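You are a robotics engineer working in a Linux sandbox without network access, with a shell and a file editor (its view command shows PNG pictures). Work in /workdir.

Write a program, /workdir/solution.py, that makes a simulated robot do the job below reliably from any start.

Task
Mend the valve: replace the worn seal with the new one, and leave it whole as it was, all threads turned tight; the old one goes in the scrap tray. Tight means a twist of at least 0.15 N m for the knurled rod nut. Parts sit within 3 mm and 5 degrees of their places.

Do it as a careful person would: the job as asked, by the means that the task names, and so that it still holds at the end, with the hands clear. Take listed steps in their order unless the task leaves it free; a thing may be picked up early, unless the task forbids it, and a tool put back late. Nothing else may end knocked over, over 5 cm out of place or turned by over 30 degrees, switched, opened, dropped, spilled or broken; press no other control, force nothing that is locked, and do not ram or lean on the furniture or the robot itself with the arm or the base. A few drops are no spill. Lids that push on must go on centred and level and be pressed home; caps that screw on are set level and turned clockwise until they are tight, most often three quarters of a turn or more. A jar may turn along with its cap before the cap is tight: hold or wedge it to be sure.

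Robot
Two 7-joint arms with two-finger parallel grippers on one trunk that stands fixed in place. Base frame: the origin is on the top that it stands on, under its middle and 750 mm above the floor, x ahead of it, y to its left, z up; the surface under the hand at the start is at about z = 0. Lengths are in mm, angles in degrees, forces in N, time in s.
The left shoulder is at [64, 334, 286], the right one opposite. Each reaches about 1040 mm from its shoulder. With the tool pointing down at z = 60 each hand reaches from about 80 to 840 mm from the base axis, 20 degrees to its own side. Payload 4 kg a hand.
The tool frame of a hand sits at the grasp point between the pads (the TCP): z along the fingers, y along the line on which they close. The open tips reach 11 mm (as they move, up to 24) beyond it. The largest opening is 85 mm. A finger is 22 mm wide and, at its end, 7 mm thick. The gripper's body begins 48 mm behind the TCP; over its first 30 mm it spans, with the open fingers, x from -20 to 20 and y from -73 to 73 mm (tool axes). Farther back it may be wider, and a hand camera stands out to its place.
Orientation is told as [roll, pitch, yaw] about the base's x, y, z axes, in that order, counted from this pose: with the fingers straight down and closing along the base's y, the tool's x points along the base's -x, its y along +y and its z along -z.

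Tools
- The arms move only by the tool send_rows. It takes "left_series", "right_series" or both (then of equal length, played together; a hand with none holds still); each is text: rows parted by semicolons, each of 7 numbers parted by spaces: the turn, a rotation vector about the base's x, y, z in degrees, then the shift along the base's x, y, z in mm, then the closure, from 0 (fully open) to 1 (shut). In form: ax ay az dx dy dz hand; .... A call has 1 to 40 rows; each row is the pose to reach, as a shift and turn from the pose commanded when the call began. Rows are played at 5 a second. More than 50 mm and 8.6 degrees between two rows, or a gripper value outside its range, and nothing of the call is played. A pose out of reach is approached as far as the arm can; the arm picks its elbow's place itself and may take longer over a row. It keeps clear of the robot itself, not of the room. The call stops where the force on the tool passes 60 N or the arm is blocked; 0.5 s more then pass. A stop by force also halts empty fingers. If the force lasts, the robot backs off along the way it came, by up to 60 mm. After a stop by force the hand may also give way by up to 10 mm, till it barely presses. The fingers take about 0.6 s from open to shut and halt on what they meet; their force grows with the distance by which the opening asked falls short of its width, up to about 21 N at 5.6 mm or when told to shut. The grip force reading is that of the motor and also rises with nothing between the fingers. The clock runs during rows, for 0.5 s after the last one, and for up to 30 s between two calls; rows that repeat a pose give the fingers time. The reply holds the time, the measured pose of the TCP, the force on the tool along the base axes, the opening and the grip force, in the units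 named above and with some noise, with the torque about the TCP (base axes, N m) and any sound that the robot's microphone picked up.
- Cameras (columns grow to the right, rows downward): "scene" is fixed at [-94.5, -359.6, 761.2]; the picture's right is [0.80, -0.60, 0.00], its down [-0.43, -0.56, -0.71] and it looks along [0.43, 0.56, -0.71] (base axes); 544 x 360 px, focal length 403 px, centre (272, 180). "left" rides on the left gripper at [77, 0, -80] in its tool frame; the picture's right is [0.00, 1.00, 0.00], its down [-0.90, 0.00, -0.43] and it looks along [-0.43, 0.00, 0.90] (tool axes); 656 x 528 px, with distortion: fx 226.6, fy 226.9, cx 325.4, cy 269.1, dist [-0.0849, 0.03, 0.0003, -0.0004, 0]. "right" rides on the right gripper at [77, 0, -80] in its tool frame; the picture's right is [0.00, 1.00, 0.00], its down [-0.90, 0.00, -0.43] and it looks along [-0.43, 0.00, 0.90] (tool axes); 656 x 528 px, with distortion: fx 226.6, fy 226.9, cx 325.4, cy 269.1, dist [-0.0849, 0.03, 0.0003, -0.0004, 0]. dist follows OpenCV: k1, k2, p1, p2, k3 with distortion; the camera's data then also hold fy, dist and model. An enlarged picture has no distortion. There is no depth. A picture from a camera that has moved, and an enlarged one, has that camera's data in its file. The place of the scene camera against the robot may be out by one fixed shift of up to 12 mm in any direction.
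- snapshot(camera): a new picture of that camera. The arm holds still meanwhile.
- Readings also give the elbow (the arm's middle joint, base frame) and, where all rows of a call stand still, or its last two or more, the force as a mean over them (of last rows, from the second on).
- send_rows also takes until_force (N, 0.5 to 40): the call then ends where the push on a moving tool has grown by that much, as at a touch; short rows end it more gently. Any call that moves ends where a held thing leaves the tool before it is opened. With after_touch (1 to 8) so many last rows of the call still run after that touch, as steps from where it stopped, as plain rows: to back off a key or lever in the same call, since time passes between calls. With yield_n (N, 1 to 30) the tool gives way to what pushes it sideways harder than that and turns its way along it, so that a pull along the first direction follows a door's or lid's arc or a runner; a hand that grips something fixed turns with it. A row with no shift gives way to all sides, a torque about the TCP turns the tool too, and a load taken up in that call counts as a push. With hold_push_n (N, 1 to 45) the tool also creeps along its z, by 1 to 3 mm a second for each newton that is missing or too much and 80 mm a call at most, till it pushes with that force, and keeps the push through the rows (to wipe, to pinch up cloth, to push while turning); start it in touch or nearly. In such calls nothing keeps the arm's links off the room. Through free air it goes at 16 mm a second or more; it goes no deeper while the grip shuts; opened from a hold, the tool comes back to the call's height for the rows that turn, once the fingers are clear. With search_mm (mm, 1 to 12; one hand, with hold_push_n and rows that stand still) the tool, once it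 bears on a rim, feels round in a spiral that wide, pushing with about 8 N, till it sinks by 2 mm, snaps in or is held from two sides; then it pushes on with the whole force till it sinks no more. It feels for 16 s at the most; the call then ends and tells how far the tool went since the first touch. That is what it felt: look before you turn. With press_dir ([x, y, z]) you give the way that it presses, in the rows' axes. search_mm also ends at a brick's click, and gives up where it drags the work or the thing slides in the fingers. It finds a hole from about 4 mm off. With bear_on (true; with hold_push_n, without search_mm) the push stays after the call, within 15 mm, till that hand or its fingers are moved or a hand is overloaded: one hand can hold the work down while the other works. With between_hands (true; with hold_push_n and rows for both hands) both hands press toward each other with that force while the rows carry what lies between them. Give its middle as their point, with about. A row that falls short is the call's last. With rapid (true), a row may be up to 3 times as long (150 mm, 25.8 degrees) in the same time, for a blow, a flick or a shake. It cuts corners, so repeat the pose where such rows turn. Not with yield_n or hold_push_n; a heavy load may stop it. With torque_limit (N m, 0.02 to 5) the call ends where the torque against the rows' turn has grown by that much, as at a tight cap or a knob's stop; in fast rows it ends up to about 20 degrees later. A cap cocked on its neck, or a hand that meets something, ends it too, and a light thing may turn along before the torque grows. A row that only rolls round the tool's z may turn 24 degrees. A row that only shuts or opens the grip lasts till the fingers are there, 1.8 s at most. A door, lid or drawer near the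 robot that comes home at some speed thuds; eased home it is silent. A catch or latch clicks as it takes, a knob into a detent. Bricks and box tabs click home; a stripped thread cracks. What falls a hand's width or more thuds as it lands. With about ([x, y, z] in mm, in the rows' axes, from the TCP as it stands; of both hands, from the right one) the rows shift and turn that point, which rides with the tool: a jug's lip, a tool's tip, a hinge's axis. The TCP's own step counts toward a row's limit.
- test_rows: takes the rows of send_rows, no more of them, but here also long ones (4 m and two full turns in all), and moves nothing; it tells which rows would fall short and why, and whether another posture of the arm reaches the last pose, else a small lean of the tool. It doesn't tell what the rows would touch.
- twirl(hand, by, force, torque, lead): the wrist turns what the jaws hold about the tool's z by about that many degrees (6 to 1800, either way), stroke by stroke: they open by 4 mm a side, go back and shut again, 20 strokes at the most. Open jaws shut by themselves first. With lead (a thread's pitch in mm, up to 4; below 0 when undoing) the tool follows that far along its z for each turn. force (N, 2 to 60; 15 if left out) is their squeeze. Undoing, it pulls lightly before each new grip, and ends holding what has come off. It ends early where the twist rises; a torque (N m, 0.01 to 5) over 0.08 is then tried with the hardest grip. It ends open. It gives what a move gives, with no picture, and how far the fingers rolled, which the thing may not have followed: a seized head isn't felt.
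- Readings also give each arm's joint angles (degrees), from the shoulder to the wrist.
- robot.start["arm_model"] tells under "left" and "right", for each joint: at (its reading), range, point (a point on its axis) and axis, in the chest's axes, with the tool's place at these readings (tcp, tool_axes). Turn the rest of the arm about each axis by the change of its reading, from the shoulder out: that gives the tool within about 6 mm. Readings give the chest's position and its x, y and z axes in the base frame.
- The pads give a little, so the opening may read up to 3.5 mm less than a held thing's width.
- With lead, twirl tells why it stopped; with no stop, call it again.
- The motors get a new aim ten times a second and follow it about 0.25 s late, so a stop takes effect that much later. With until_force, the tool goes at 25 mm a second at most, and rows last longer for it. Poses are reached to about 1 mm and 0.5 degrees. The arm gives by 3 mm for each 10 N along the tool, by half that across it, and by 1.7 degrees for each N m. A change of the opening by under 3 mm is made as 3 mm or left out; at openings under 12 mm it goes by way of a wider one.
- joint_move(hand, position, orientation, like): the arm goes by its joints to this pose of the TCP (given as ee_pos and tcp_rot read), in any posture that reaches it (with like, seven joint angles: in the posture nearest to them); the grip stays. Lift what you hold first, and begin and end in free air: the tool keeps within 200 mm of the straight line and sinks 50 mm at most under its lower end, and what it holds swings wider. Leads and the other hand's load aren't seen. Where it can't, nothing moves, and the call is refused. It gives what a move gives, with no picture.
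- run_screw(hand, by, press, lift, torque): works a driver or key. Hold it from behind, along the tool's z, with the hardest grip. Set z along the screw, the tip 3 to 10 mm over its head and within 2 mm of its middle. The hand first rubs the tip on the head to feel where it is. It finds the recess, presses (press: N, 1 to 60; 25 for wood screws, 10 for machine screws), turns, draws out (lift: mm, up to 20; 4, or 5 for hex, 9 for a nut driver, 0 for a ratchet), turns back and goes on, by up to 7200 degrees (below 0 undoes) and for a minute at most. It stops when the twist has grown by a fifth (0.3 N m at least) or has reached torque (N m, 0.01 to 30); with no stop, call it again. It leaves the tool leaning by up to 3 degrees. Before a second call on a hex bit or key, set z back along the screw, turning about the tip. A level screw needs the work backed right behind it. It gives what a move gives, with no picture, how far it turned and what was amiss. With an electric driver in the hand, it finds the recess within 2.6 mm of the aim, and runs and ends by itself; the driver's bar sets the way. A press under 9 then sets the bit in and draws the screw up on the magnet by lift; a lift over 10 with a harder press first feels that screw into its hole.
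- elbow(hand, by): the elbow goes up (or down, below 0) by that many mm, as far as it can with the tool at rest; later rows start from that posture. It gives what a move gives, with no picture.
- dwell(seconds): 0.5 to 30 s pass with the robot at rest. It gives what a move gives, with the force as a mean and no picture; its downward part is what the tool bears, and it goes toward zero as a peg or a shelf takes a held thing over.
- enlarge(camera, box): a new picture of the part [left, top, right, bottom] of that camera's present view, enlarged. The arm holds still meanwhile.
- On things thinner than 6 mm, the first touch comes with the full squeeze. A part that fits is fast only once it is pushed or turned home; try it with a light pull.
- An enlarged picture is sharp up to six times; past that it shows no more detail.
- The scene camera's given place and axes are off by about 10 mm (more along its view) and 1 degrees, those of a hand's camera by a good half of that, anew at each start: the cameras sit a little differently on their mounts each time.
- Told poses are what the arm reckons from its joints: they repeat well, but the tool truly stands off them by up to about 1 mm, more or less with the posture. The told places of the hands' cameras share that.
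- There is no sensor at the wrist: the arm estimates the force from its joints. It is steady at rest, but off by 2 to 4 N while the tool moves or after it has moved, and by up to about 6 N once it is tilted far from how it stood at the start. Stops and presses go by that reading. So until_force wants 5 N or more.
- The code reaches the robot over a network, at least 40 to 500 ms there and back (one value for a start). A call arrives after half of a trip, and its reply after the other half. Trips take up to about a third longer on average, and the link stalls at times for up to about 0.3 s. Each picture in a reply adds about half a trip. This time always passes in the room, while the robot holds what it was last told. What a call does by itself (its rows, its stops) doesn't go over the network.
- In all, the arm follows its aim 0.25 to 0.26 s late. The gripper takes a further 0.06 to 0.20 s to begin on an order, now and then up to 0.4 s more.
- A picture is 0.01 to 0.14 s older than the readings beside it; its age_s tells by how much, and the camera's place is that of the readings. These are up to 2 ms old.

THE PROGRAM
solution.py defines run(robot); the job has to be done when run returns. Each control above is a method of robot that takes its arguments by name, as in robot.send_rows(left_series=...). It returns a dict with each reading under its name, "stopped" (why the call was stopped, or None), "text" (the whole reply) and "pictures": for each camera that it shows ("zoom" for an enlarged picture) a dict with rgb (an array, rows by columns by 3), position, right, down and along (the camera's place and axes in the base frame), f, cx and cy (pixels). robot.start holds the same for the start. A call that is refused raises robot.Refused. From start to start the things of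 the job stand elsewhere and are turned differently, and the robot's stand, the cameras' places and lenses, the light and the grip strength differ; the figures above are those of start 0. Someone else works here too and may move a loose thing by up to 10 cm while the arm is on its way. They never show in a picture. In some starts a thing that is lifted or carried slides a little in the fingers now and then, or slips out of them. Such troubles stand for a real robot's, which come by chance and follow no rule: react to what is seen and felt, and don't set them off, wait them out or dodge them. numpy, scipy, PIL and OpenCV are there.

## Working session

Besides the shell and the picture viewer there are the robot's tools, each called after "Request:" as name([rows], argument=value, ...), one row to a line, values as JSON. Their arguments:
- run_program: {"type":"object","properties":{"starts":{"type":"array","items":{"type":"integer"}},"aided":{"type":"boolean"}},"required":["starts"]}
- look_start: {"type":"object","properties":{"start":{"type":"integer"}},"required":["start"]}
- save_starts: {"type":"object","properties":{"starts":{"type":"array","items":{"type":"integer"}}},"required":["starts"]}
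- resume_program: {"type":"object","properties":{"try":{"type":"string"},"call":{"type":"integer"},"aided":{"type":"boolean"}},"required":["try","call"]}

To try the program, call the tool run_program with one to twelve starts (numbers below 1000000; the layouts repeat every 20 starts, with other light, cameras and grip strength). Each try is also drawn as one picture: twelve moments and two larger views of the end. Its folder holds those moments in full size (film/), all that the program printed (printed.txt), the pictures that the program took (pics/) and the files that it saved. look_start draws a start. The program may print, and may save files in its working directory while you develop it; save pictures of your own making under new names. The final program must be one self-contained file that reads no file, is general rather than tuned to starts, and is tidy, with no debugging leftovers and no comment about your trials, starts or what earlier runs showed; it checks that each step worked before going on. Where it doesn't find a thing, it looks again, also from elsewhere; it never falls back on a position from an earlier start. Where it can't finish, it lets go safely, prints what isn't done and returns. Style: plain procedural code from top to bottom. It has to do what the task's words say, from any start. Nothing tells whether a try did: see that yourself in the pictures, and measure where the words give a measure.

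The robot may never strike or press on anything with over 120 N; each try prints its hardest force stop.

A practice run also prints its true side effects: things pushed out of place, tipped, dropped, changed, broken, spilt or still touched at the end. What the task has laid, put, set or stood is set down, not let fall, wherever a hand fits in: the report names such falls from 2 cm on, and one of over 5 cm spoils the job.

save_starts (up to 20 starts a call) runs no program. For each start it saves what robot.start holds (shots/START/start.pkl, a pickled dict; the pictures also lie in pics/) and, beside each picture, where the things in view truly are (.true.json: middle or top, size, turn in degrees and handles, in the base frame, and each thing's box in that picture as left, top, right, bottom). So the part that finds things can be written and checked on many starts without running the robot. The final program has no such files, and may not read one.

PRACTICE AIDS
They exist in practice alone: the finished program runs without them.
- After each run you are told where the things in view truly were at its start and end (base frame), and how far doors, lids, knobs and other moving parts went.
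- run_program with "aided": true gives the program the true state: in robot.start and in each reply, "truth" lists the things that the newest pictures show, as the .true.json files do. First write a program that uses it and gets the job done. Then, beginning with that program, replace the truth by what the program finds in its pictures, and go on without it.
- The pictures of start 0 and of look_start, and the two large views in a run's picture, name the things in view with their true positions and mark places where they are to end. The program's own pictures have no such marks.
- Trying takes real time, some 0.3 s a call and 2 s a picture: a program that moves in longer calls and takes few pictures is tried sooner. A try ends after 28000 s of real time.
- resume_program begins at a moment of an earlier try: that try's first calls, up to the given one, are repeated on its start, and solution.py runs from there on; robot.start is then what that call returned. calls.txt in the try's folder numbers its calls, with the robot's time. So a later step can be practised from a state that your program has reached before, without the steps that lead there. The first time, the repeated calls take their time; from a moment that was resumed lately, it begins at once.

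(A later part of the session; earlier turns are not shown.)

View /workdir/runs/052_start411/film.png

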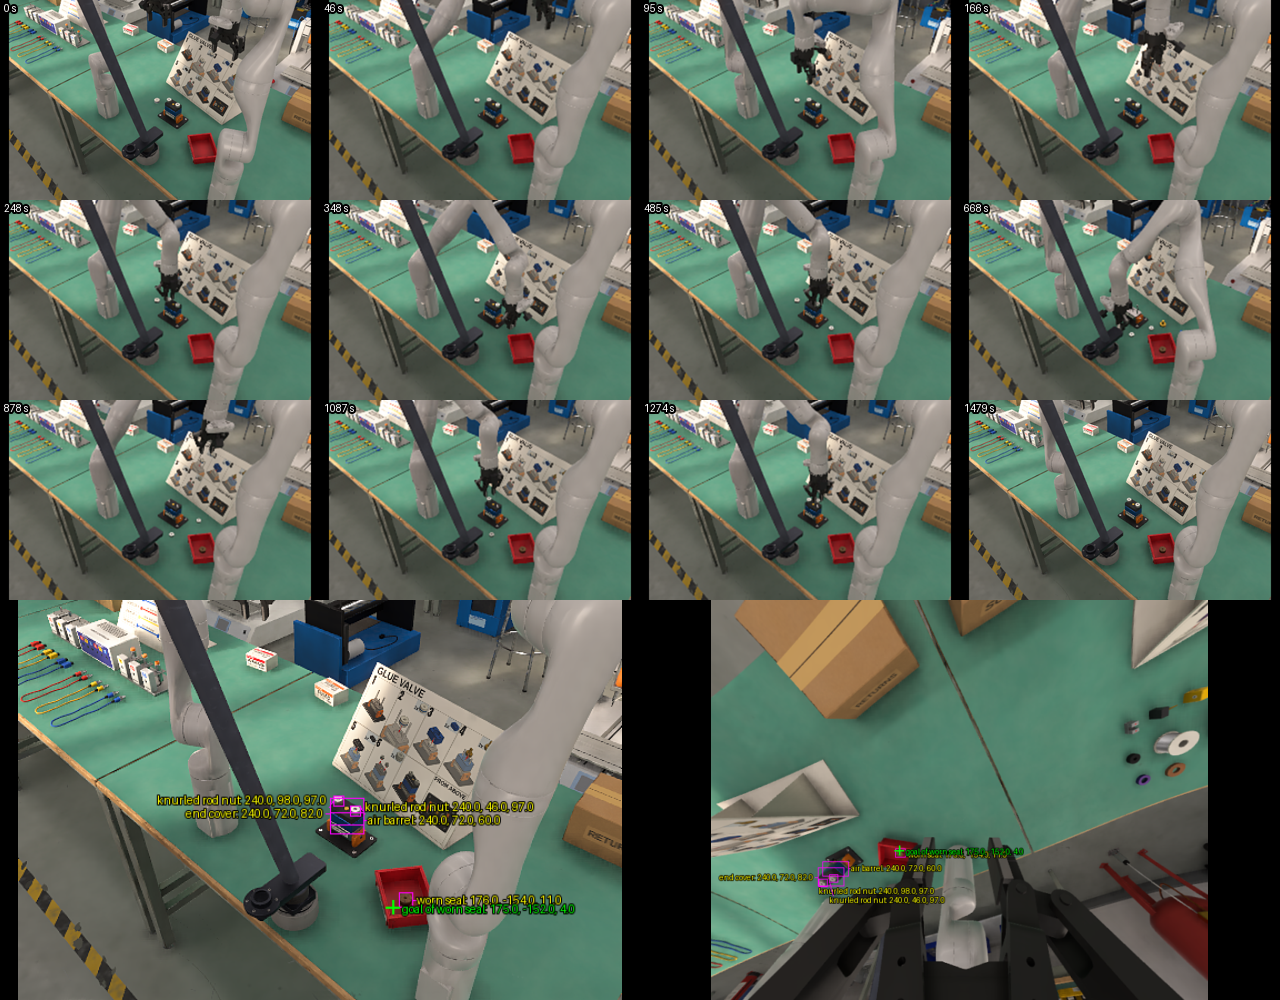

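View /workdir/runs/052_start415/film.png

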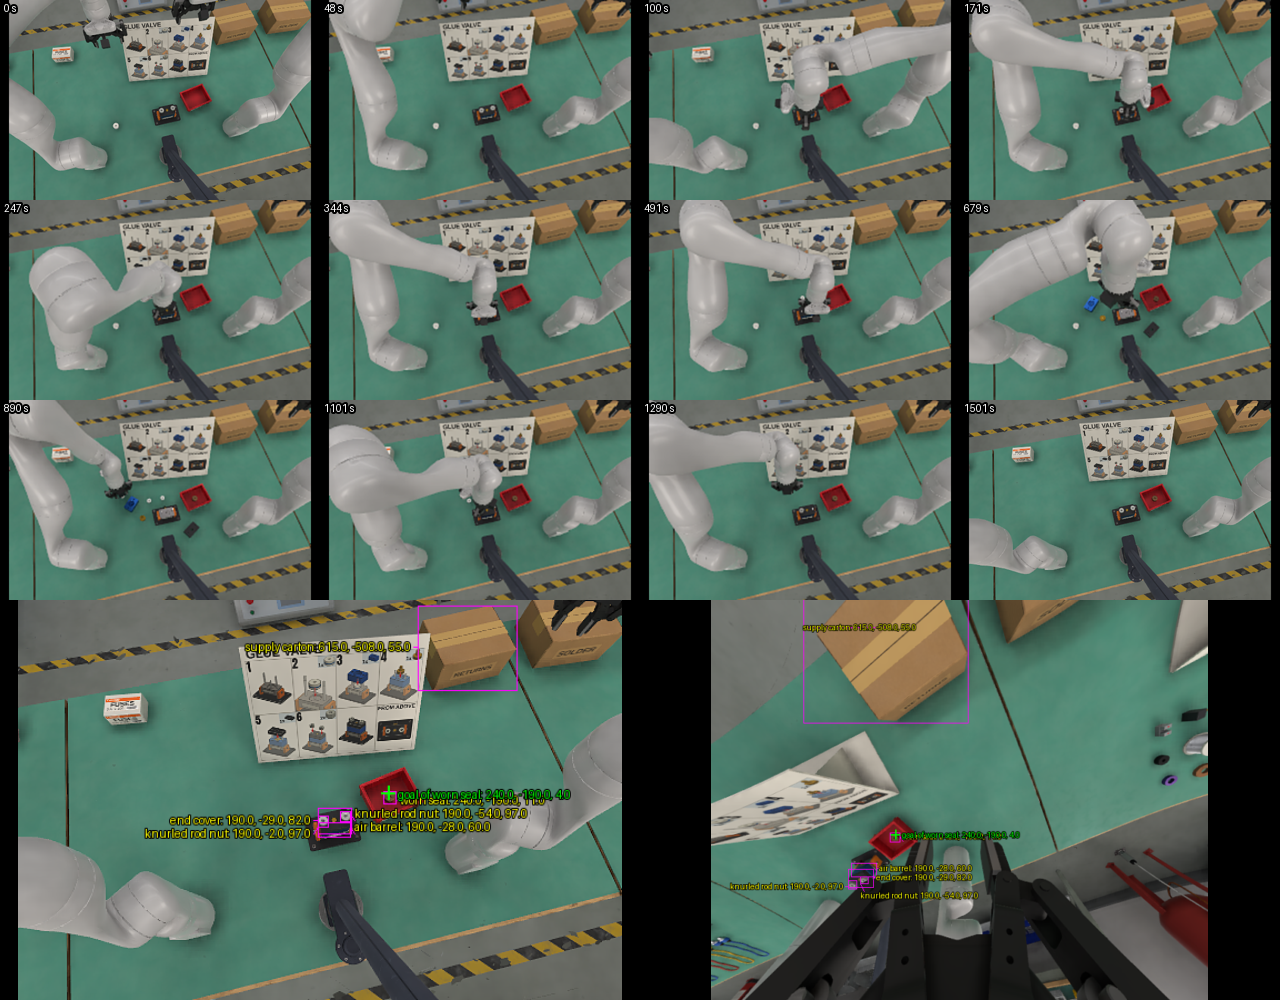

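```bash
cd /workdir; md5sum solution.py; ls runs/052_start415 runs/052_start415/film; ls runs/052_start415/pics | wc -l
```

```text
147d72dc1177228959ac7d45026c083d  solution.py
runs/052_start415:
calls.txt
film
film.png
pics
printed.txt
solution.py

runs/052_start415/film:
00_0s.png
01_48s.png
02_100s.png
03_171s.png
04_247s.png
05_344s.png
06_491s.png
07_679s.png
08_890s.png
09_1101s.png
10_1290s.png
11_1501s.png
272
```

```bash
cd /workdir; for s in 052_start411 052_start415 051_start402; do echo == $s; cat runs/$s/printed.txt; grep -n -i "left the tool" runs/$s/calls.txt | cut -c1-200; head -3 runs/$s/calls.txt | cut -c1-200; ls runs/$s/pics | grep png | tr '\n' ' '; echo; done; cat runs/052_start415/pics/$(ls runs/052_start415/pics | grep json | sed -n 60p); grep -n "def run" -A75 solution.py
```

```text
== 052_start411
Mishap: the left hand stopped: stopped in row 8 (left hand): the held thing left the tool; the commanded pose is now the measured one.
The valve is mended, its nuts are tight and the worn seal is in the scrap tray.
1 1.1 s send_rows
2 2.4 s send_rows
3 3.6 s send_rows
000_left.png 000_right.png 000_scene.png 010_right.png 012_right.png 015_right.png 017_right.png 020_right.png 025_left.png 027_left.png 030_left.png 032_left.png 034_left.png 038_zoom.png 041_zoom.png 047_zoom.png 050_zoom.png 053_zoom.png 057_zoom.png 060_zoom.png 063_zoom.png 065_zoom.png 068_zoom.png 071_zoom.png 078_zoom.png 080_zoom.png 083_zoom.png 086_zoom.png 089_zoom.png 092_zoom.png 095_zoom.png 098_zoom.png 102_zoom.png 107_zoom.png 114_zoom.png 119_zoom.png 125_zoom.png 131_zoom.png 137_zoom.png 143_zoom.png 149_zoom.png 154_zoom.png 160_zoom.png 168_zoom.png 176_zoom.png 188_zoom.png 193_zoom.png 198_zoom.png 204_zoom.png 210_zoom.png 215_zoom.png 221_zoom.png 226_zoom.png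 232_zoom.png 239_zoom.png 247_zoom.png 260_zoom.png 273_zoom.png 286_zoom.png 299_zoom.png 304_zoom.png 311_zoom.png 312_zoom.png 319_zoom.png 324_zoom.png 337_zoom.png 342_zoom.png 345_zoom.png 351_zoom.png 354_zoom.png 359_zoom.png 362_zoom.png 367_zoom.png 371_zoom.png 376_zoom.png 379_zoom.png 384_zoom.png 388_zoom.png 393_zoom.png 397_zoom.png 402_zoom.png 405_zoom.png 410_zoom.png 421_left.png 423_left.png 425_left.png 427_zoom.png 430_zoom.png 459_left.png 461_left.png 463_left.png 465_zoom.png 468_zoom.png 493_left.png 495_left.png 499_left.png 501_zoom.png 504_zoom.png 507_zoom.png 512_zoom.png 515_zoom.png 524_zoom.png 528_zoom.png 533_zoom.png 538_zoom.png 543_zoom.png 549_zoom.png 554_zoom.png 559_zoom.png 564_zoom.png 570_zoom.png 575_zoom.png 592_zoom.png 596_zoom.png 601_zoom.png 605_zoom.png 613_zoom.png 617_zoom.png 622_zoom.png 627_zoom.png 633_zoom.png 638_zoom.png 643_zoom.png 648_zoom.png 653_zoom.png 659_zoom.png 664_zoom.png 681_zoom.png 
== 052_start415
Mishap: the left hand stopped: stopped in row 14 (left hand): the held thing left the tool; the commanded pose is now the measured one.
Mishap: the left hand stopped: stopped in row 5 (left hand): the held thing left the tool; the commanded pose is now the measured one.
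The valve is mended, its nuts are tight and the worn seal is in the scrap tray.
1 1.5 s send_rows
2 2.7 s send_rows
3 3.8 s send_rows
000_left.png 000_right.png 000_scene.png 010_right.png 012_right.png 015_right.png 017_right.png 020_right.png 025_left.png 027_left.png 030_left.png 032_left.png 035_left.png 037_zoom.png 040_zoom.png 046_zoom.png 050_zoom.png 055_zoom.png 060_zoom.png 064_zoom.png 066_zoom.png 069_zoom.png 072_zoom.png 076_zoom.png 083_zoom.png 087_zoom.png 090_zoom.png 093_zoom.png 096_zoom.png 099_zoom.png 102_zoom.png 105_zoom.png 109_zoom.png 114_zoom.png 121_zoom.png 126_zoom.png 132_zoom.png 138_zoom.png 144_zoom.png 149_zoom.png 155_zoom.png 161_zoom.png 167_zoom.png 175_zoom.png 183_zoom.png 195_zoom.png 199_zoom.png 205_zoom.png 210_zoom.png 216_zoom.png 221_zoom.png 227_zoom.png 232_zoom.png 238_zoom.png 245_zoom.png 258_zoom.png 271_zoom.png 284_zoom.png 297_zoom.png 310_left.png 312_left.png 315_left.png 317_zoom.png 320_zoom.png 324_zoom.png 326_zoom.png 329_zoom.png 332_zoom.png 335_zoom.png 338_zoom.png 342_zoom.png 368_left.png 370_left.png 372_left.png 374_zoom.png 378_zoom.png 381_zoom.png 386_zoom.png 389_zoom.png 396_zoom.png 397_zoom.png 404_zoom.png 409_zoom.png 421_zoom.png 427_zoom.png 430_zoom.png 435_zoom.png 438_zoom.png 443_zoom.png 446_zoom.png 452_zoom.png 456_zoom.png 461_zoom.png 464_zoom.png 469_zoom.png 472_zoom.png 477_zoom.png 487_left.png 489_left.png 491_left.png 493_zoom.png 496_zoom.png 499_zoom.png 505_zoom.png 508_zoom.png 513_zoom.png 516_zoom.png 521_zoom.png 524_zoom.png 533_zoom.png 537_zoom.png 542_zoom.png 547_zoom.png 552_zoom.png 558_zoom.png 563_zoom.png 568_zoom.png 573_zoom.png 579_zoom.png 584_zoom.png 601_zoom.png 605_zoom.png 610_zoom.png 614_zoom.png 622_zoom.png 626_zoom.png 631_zoom.png 636_zoom.png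 642_zoom.png 647_zoom.png 652_zoom.png 657_zoom.png 662_zoom.png 668_zoom.png 673_zoom.png 690_zoom.png 
== 051_start402
Mishap: the left hand stopped: stopped in row 8 (left hand): the held thing left the tool; the commanded pose is now the measured one.
Mishap: the left hand stopped: stopped in row 5 (left hand): the held thing left the tool; the commanded pose is now the measured one.
The valve is mended, its nuts are tight and the worn seal is in the scrap tray.
1 1.2 s send_rows
2 2.8 s send_rows
3 3.7 s send_rows
000_left.png 000_right.png 000_scene.png 010_right.png 012_right.png 015_right.png 017_right.png 019_right.png 024_left.png 027_left.png 029_left.png 032_left.png 034_left.png 036_zoom.png 039_zoom.png 042_zoom.png 049_zoom.png 051_zoom.png 054_zoom.png 057_zoom.png 060_zoom.png 062_zoom.png 065_zoom.png 068_zoom.png 075_zoom.png 077_zoom.png 081_zoom.png 084_zoom.png 087_zoom.png 089_zoom.png 092_zoom.png 095_zoom.png 099_zoom.png 101_zoom.png 106_zoom.png 111_zoom.png 117_zoom.png 123_zoom.png 129_zoom.png 135_zoom.png 141_zoom.png 147_zoom.png 152_zoom.png 160_zoom.png 173_zoom.png 177_zoom.png 183_zoom.png 189_zoom.png 194_zoom.png 200_zoom.png 206_zoom.png 211_zoom.png 217_zoom.png 224_zoom.png 232_zoom.png 244_zoom.png 257_zoom.png 270_zoom.png 283_zoom.png 288_zoom.png 296_zoom.png 297_zoom.png 300_zoom.png 305_zoom.png 316_left.png 318_left.png 321_left.png 323_zoom.png 326_zoom.png 353_left.png 355_left.png 357_left.png 359_zoom.png 362_zoom.png 365_zoom.png 371_zoom.png 381_left.png 383_left.png 385_left.png 387_zoom.png 391_zoom.png 394_zoom.png 399_zoom.png 402_zoom.png 407_zoom.png 411_zoom.png 417_zoom.png 420_zoom.png 425_zoom.png 428_zoom.png 433_zoom.png 436_zoom.png 442_zoom.png 445_zoom.png 450_zoom.png 453_zoom.png 458_zoom.png 461_zoom.png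 466_zoom.png 470_zoom.png 473_zoom.png 480_zoom.png 485_zoom.png 490_zoom.png 495_zoom.png 500_zoom.png 506_zoom.png 511_zoom.png 516_zoom.png 521_zoom.png 527_zoom.png 532_zoom.png 550_zoom.png 555_zoom.png 560_zoom.png 563_zoom.png 571_zoom.png 575_zoom.png 581_zoom.png 586_zoom.png 591_zoom.png 596_zoom.png 601_zoom.png 607_zoom.png 612_zoom.png 617_zoom.png 622_zoom.png 640_zoom.png 
{"position": [168.0, -216.6, 479.3], "right": [-0.3296, 0.9441, 0.0058], "down": [0.8525, 0.295, 0.4316], "along": [0.4057, 0.1472, -0.9021], "f": 226.6, "cx": 325.4, "cy": 269.1, "fy": 226.9, "dist": [-0.0849, 0.03, 0.0003, -0.0004, 0], "model": "radial", "age_s": 0.017}1342:def run_down(job, name):
1343-    """Turns a nut down until it is on the cover and has stood still while the pads slipped round it."""
1344-    hand, item, seat = job.main, THINGS[name], seat_of(job, name)
1345-    set_jaws(job, hand, NUT_OPENING)
1346-    levels = [reach_in(job, name, hand_pose(job, hand, seat[:3, 3], TWIST))]
1347-    for _ in range(int(THREAD / LEAD) + 8):
1348-        grip_in_valve(job, name)
1349-        stroke(job, name, -1, -np.clip(levels[-1], 0, LEAD))
1350-        levels.append(height_in_valve(job, name, levels[-1], 2))
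1351-        set_jaws(job, hand, NUT_OPENING)
1352-        if len(levels) > 3 and levels[-3] - levels[-1] < 0.6 * LEAD:
1353-            stays = levels[-4] - levels[-1] < 0.6 * LEAD
1354-            if levels[-1] < (SEATED if stays else SEATED / 2):
1355-                glide(job, hand, at_height(job.aim[hand], LOOK))
1356-                return
1357-            if stays:
1358-                break
1359-        stroke(job, name, 1, seat[2, 3] + max(levels[-1], 0) + item.grasp - job.aim[hand][2, 3])
1360-    raise Mishap(f"the {name} does not go down its thread")
1361-
1362-
1363-def cinch(job, name, twist):
1364-    """Presses the shut fingertips on a seated nut and turns them clockwise till they slip. Gives the twist at which
1365-    they did, or none if they did not stay on its top."""
1366-    hand, top = job.main, seat_of(job, name)[:3, 3] + (THINGS[name].size[2] + TIPS) * Z
1367-    travel(job, hand, hand_pose(job, hand, top + 8 * Z, twist))
1368-    feel_to(job, hand, top[2] - 6, 6, 1.5)
1369-    poses = [job.aim[hand] @ upright([0, 0, 0], angle) for angle in np.interp(range(16), (3, 12), (0, -54))]
1370-    stopped = play(job, hand, poses, hold_push_n=PRESS)
1371-    push, offset = job.now[hand + "_wrist_force"][2], measured(job, hand)[:3, 3] - top
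1372-    glide(job, hand, at_height(job.aim[hand], LOOK))
1373-    return PAD_TWIST * push if not stopped and abs(offset[2]) < 3 and np.linalg.norm(offset) < 8 else 0.0
1374-
1375-
1376-def tighten(job, name):
1377-    """Runs a nut down and then cinches it, since a weak grip alone may slip before it is tight."""
1378-    run_down(job, name)
1379-    set_jaws(job, job.main, 0)
1380-    twist = max(cinch(job, name, 30), cinch(job, name, -30))
1381-    set_jaws(job, job.main, NUT_OPENING)
1382-    if twist < TIGHT:
1383-        raise Mishap(f"the {name} got a twist of only {twist:.2f} N m")
1384-
1385-
1386-# ---------------------------------------------------------------- the job
1387-
1388-APART = ("first nut", "second nut", "cover", "piston", "barrel", "worn seal")
1389-TOGETHER = ("new seal", "barrel", "piston", "cover", "first nut", "second nut")
1390-
1391-
1392-def begin(robot):
1393-    job = SimpleNamespace(robot=robot, now=dict(robot.start), main="left", held=None, holder=None, grip=None,
1394-                          where={}, lost={}, inside=set(APART), tries=0, tried=[], survey=[],
1395-                          room=None, aim={}, opening={}, mount={}, gain={}, shoulder={}, calibrated=set())
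1396-    for hand in HANDS:
1397-        picture = robot.start["pictures"][hand]
1398-        axes = Rotation.from_matrix(np.array([picture["right"], picture["down"], picture["along"]]).T).as_matrix()
1399-        job.aim[hand], job.opening[hand] = measured(job, hand), 85
1400-        job.mount[hand] = np.linalg.inv(job.aim[hand]) @ frame(picture["position"], axes)
1401-        job.gain[hand] = colour_gain(picture)
1402-        job.shoulder[hand] = np.add(robot.start["arm_model"][hand]["point"][0], robot.start["chest position"])[:2]
1403-    return job
1404-
1405-
1406-def get_ready(job, _):
1407-    """Finds the valve, the tray and the new seal, chooses the hand that does the work and calibrates the cameras."""
1408-    job.where, job.room = {}, np.zeros(floor_points(CELL).shape[:2])
1409-    clear_hands(job)
1410-    survey(job)
1411-    for name in ("valve", "tray", "new seal"):
1412-        job.where[name] = find(job, name)
1413-    map_room(job)
1414-    valve, tray, seal = (job.where[name][:3, 3] for name in ("valve", "tray", "new seal"))
1415-    job.main = max(HANDS, key=lambda hand: (reaches(job, hand, valve, 30), reaches(job, hand, tray, 15),
1416-                                            reaches(job, hand, seal, 15), polar(job, hand, valve)[0]))
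1417-    for hand in sorted(HANDS, key=lambda hand: hand == job.main):
--
1499:def run(robot):
1500-    job = begin(robot)
1501-    steps = [(get_ready, "things")] + [(take_off, name) for name in APART[:-1]] + [(scrap, APART[-1])]
1502-    steps += [(put_on, name) for name in TOGETHER]
1503-    while steps and attempt(job, *steps[0]):
1504-        steps.pop(0)
1505-    for job.tries in range(3):
1506-        try:
1507-            free_hands(job)
1508-            break
1509-        except FAILURES as mishap:
1510-            print(f"The hands are not clear: {mishap}.")
1511-    if steps:
1512-        print("Not done: " + "; ".join(f"{step.__name__.replace('_', ' ')} the {name}" for step, name in steps) + ".")
1513-    else:
1514-        print("The valve is mended, its nuts are tight and the worn seal is in the scrap tray.")
```

```bash
cd /workdir; cat > /tmp/mos.py <<'E'
import cv2, numpy as np
rows=[("052_start411",[304,319,324,337,342,345,351,354]),("052_start415",[389,404,409,421,427,430,435,438]),("051_start402",[394,399,402,407,411,417,420,425])]
out=[]
for r,ns in rows:
    t=[]
    for n in ns:
        im=cv2.resize(cv2.imread(f"runs/{r}/pics/{n:03d}_zoom.png"),(400,320))
        cv2.putText(im,f"{r[-3:]}:{n}",(4,20),0,0.7,(0,255,255),2); t.append(im)
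    out+= [np.hstack(t[:4]),np.hstack(t[4:])]
cv2.imwrite("/tmp/m.png",np.vstack(out))
E
python3 /tmp/mos.py
```

```text
(no output)
```

View /tmp/m.png

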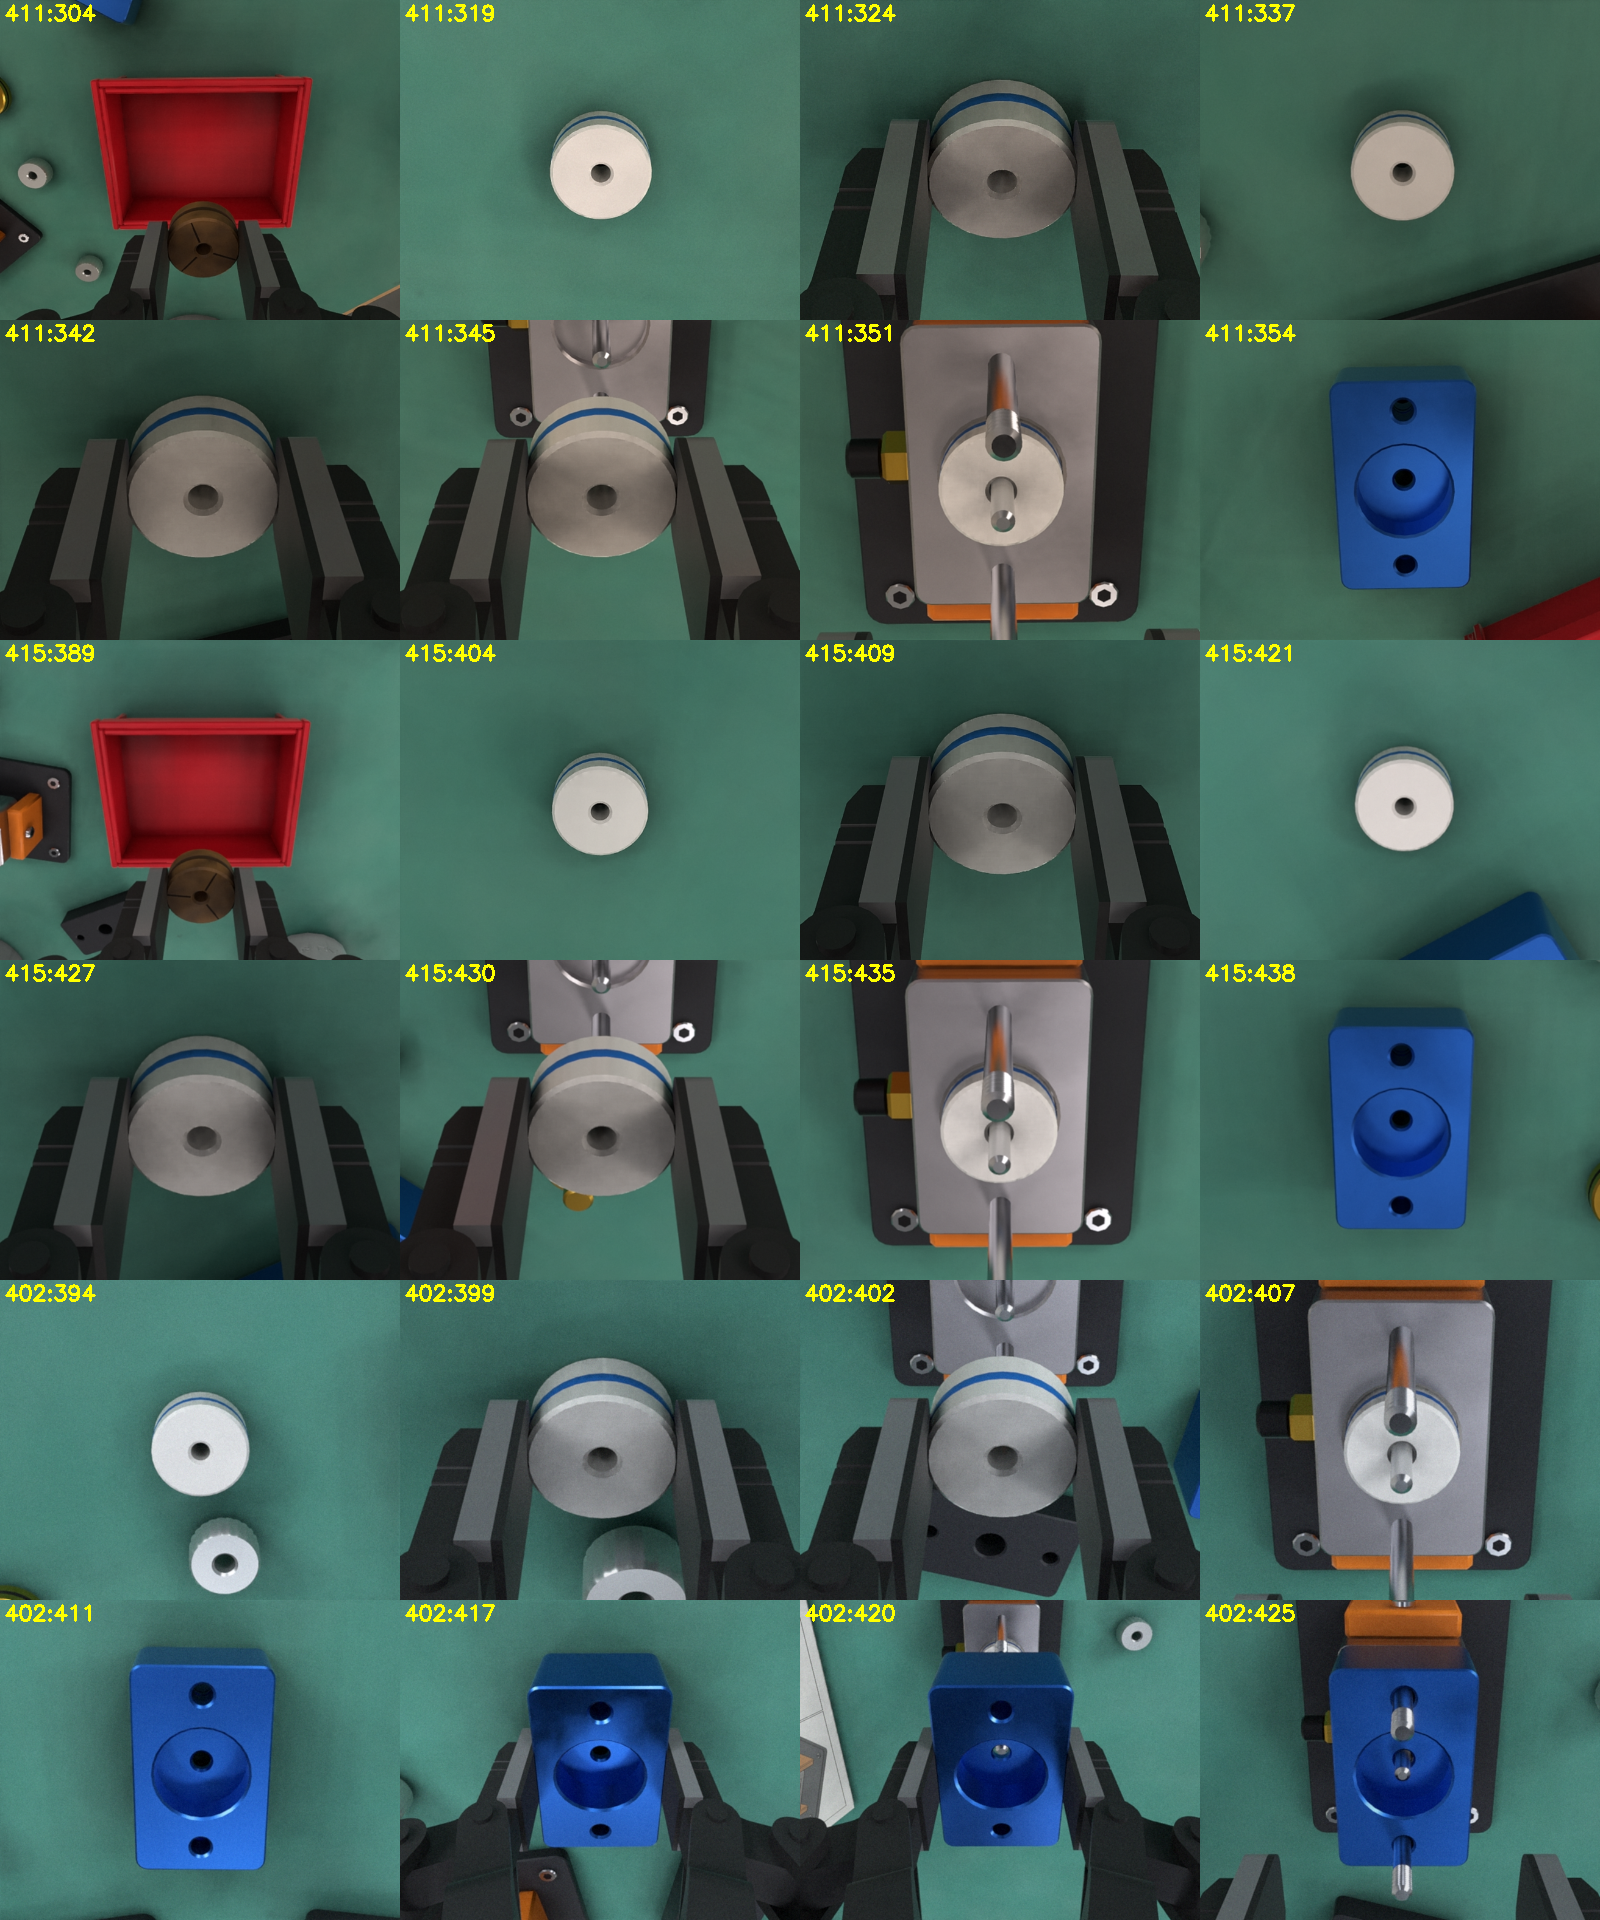

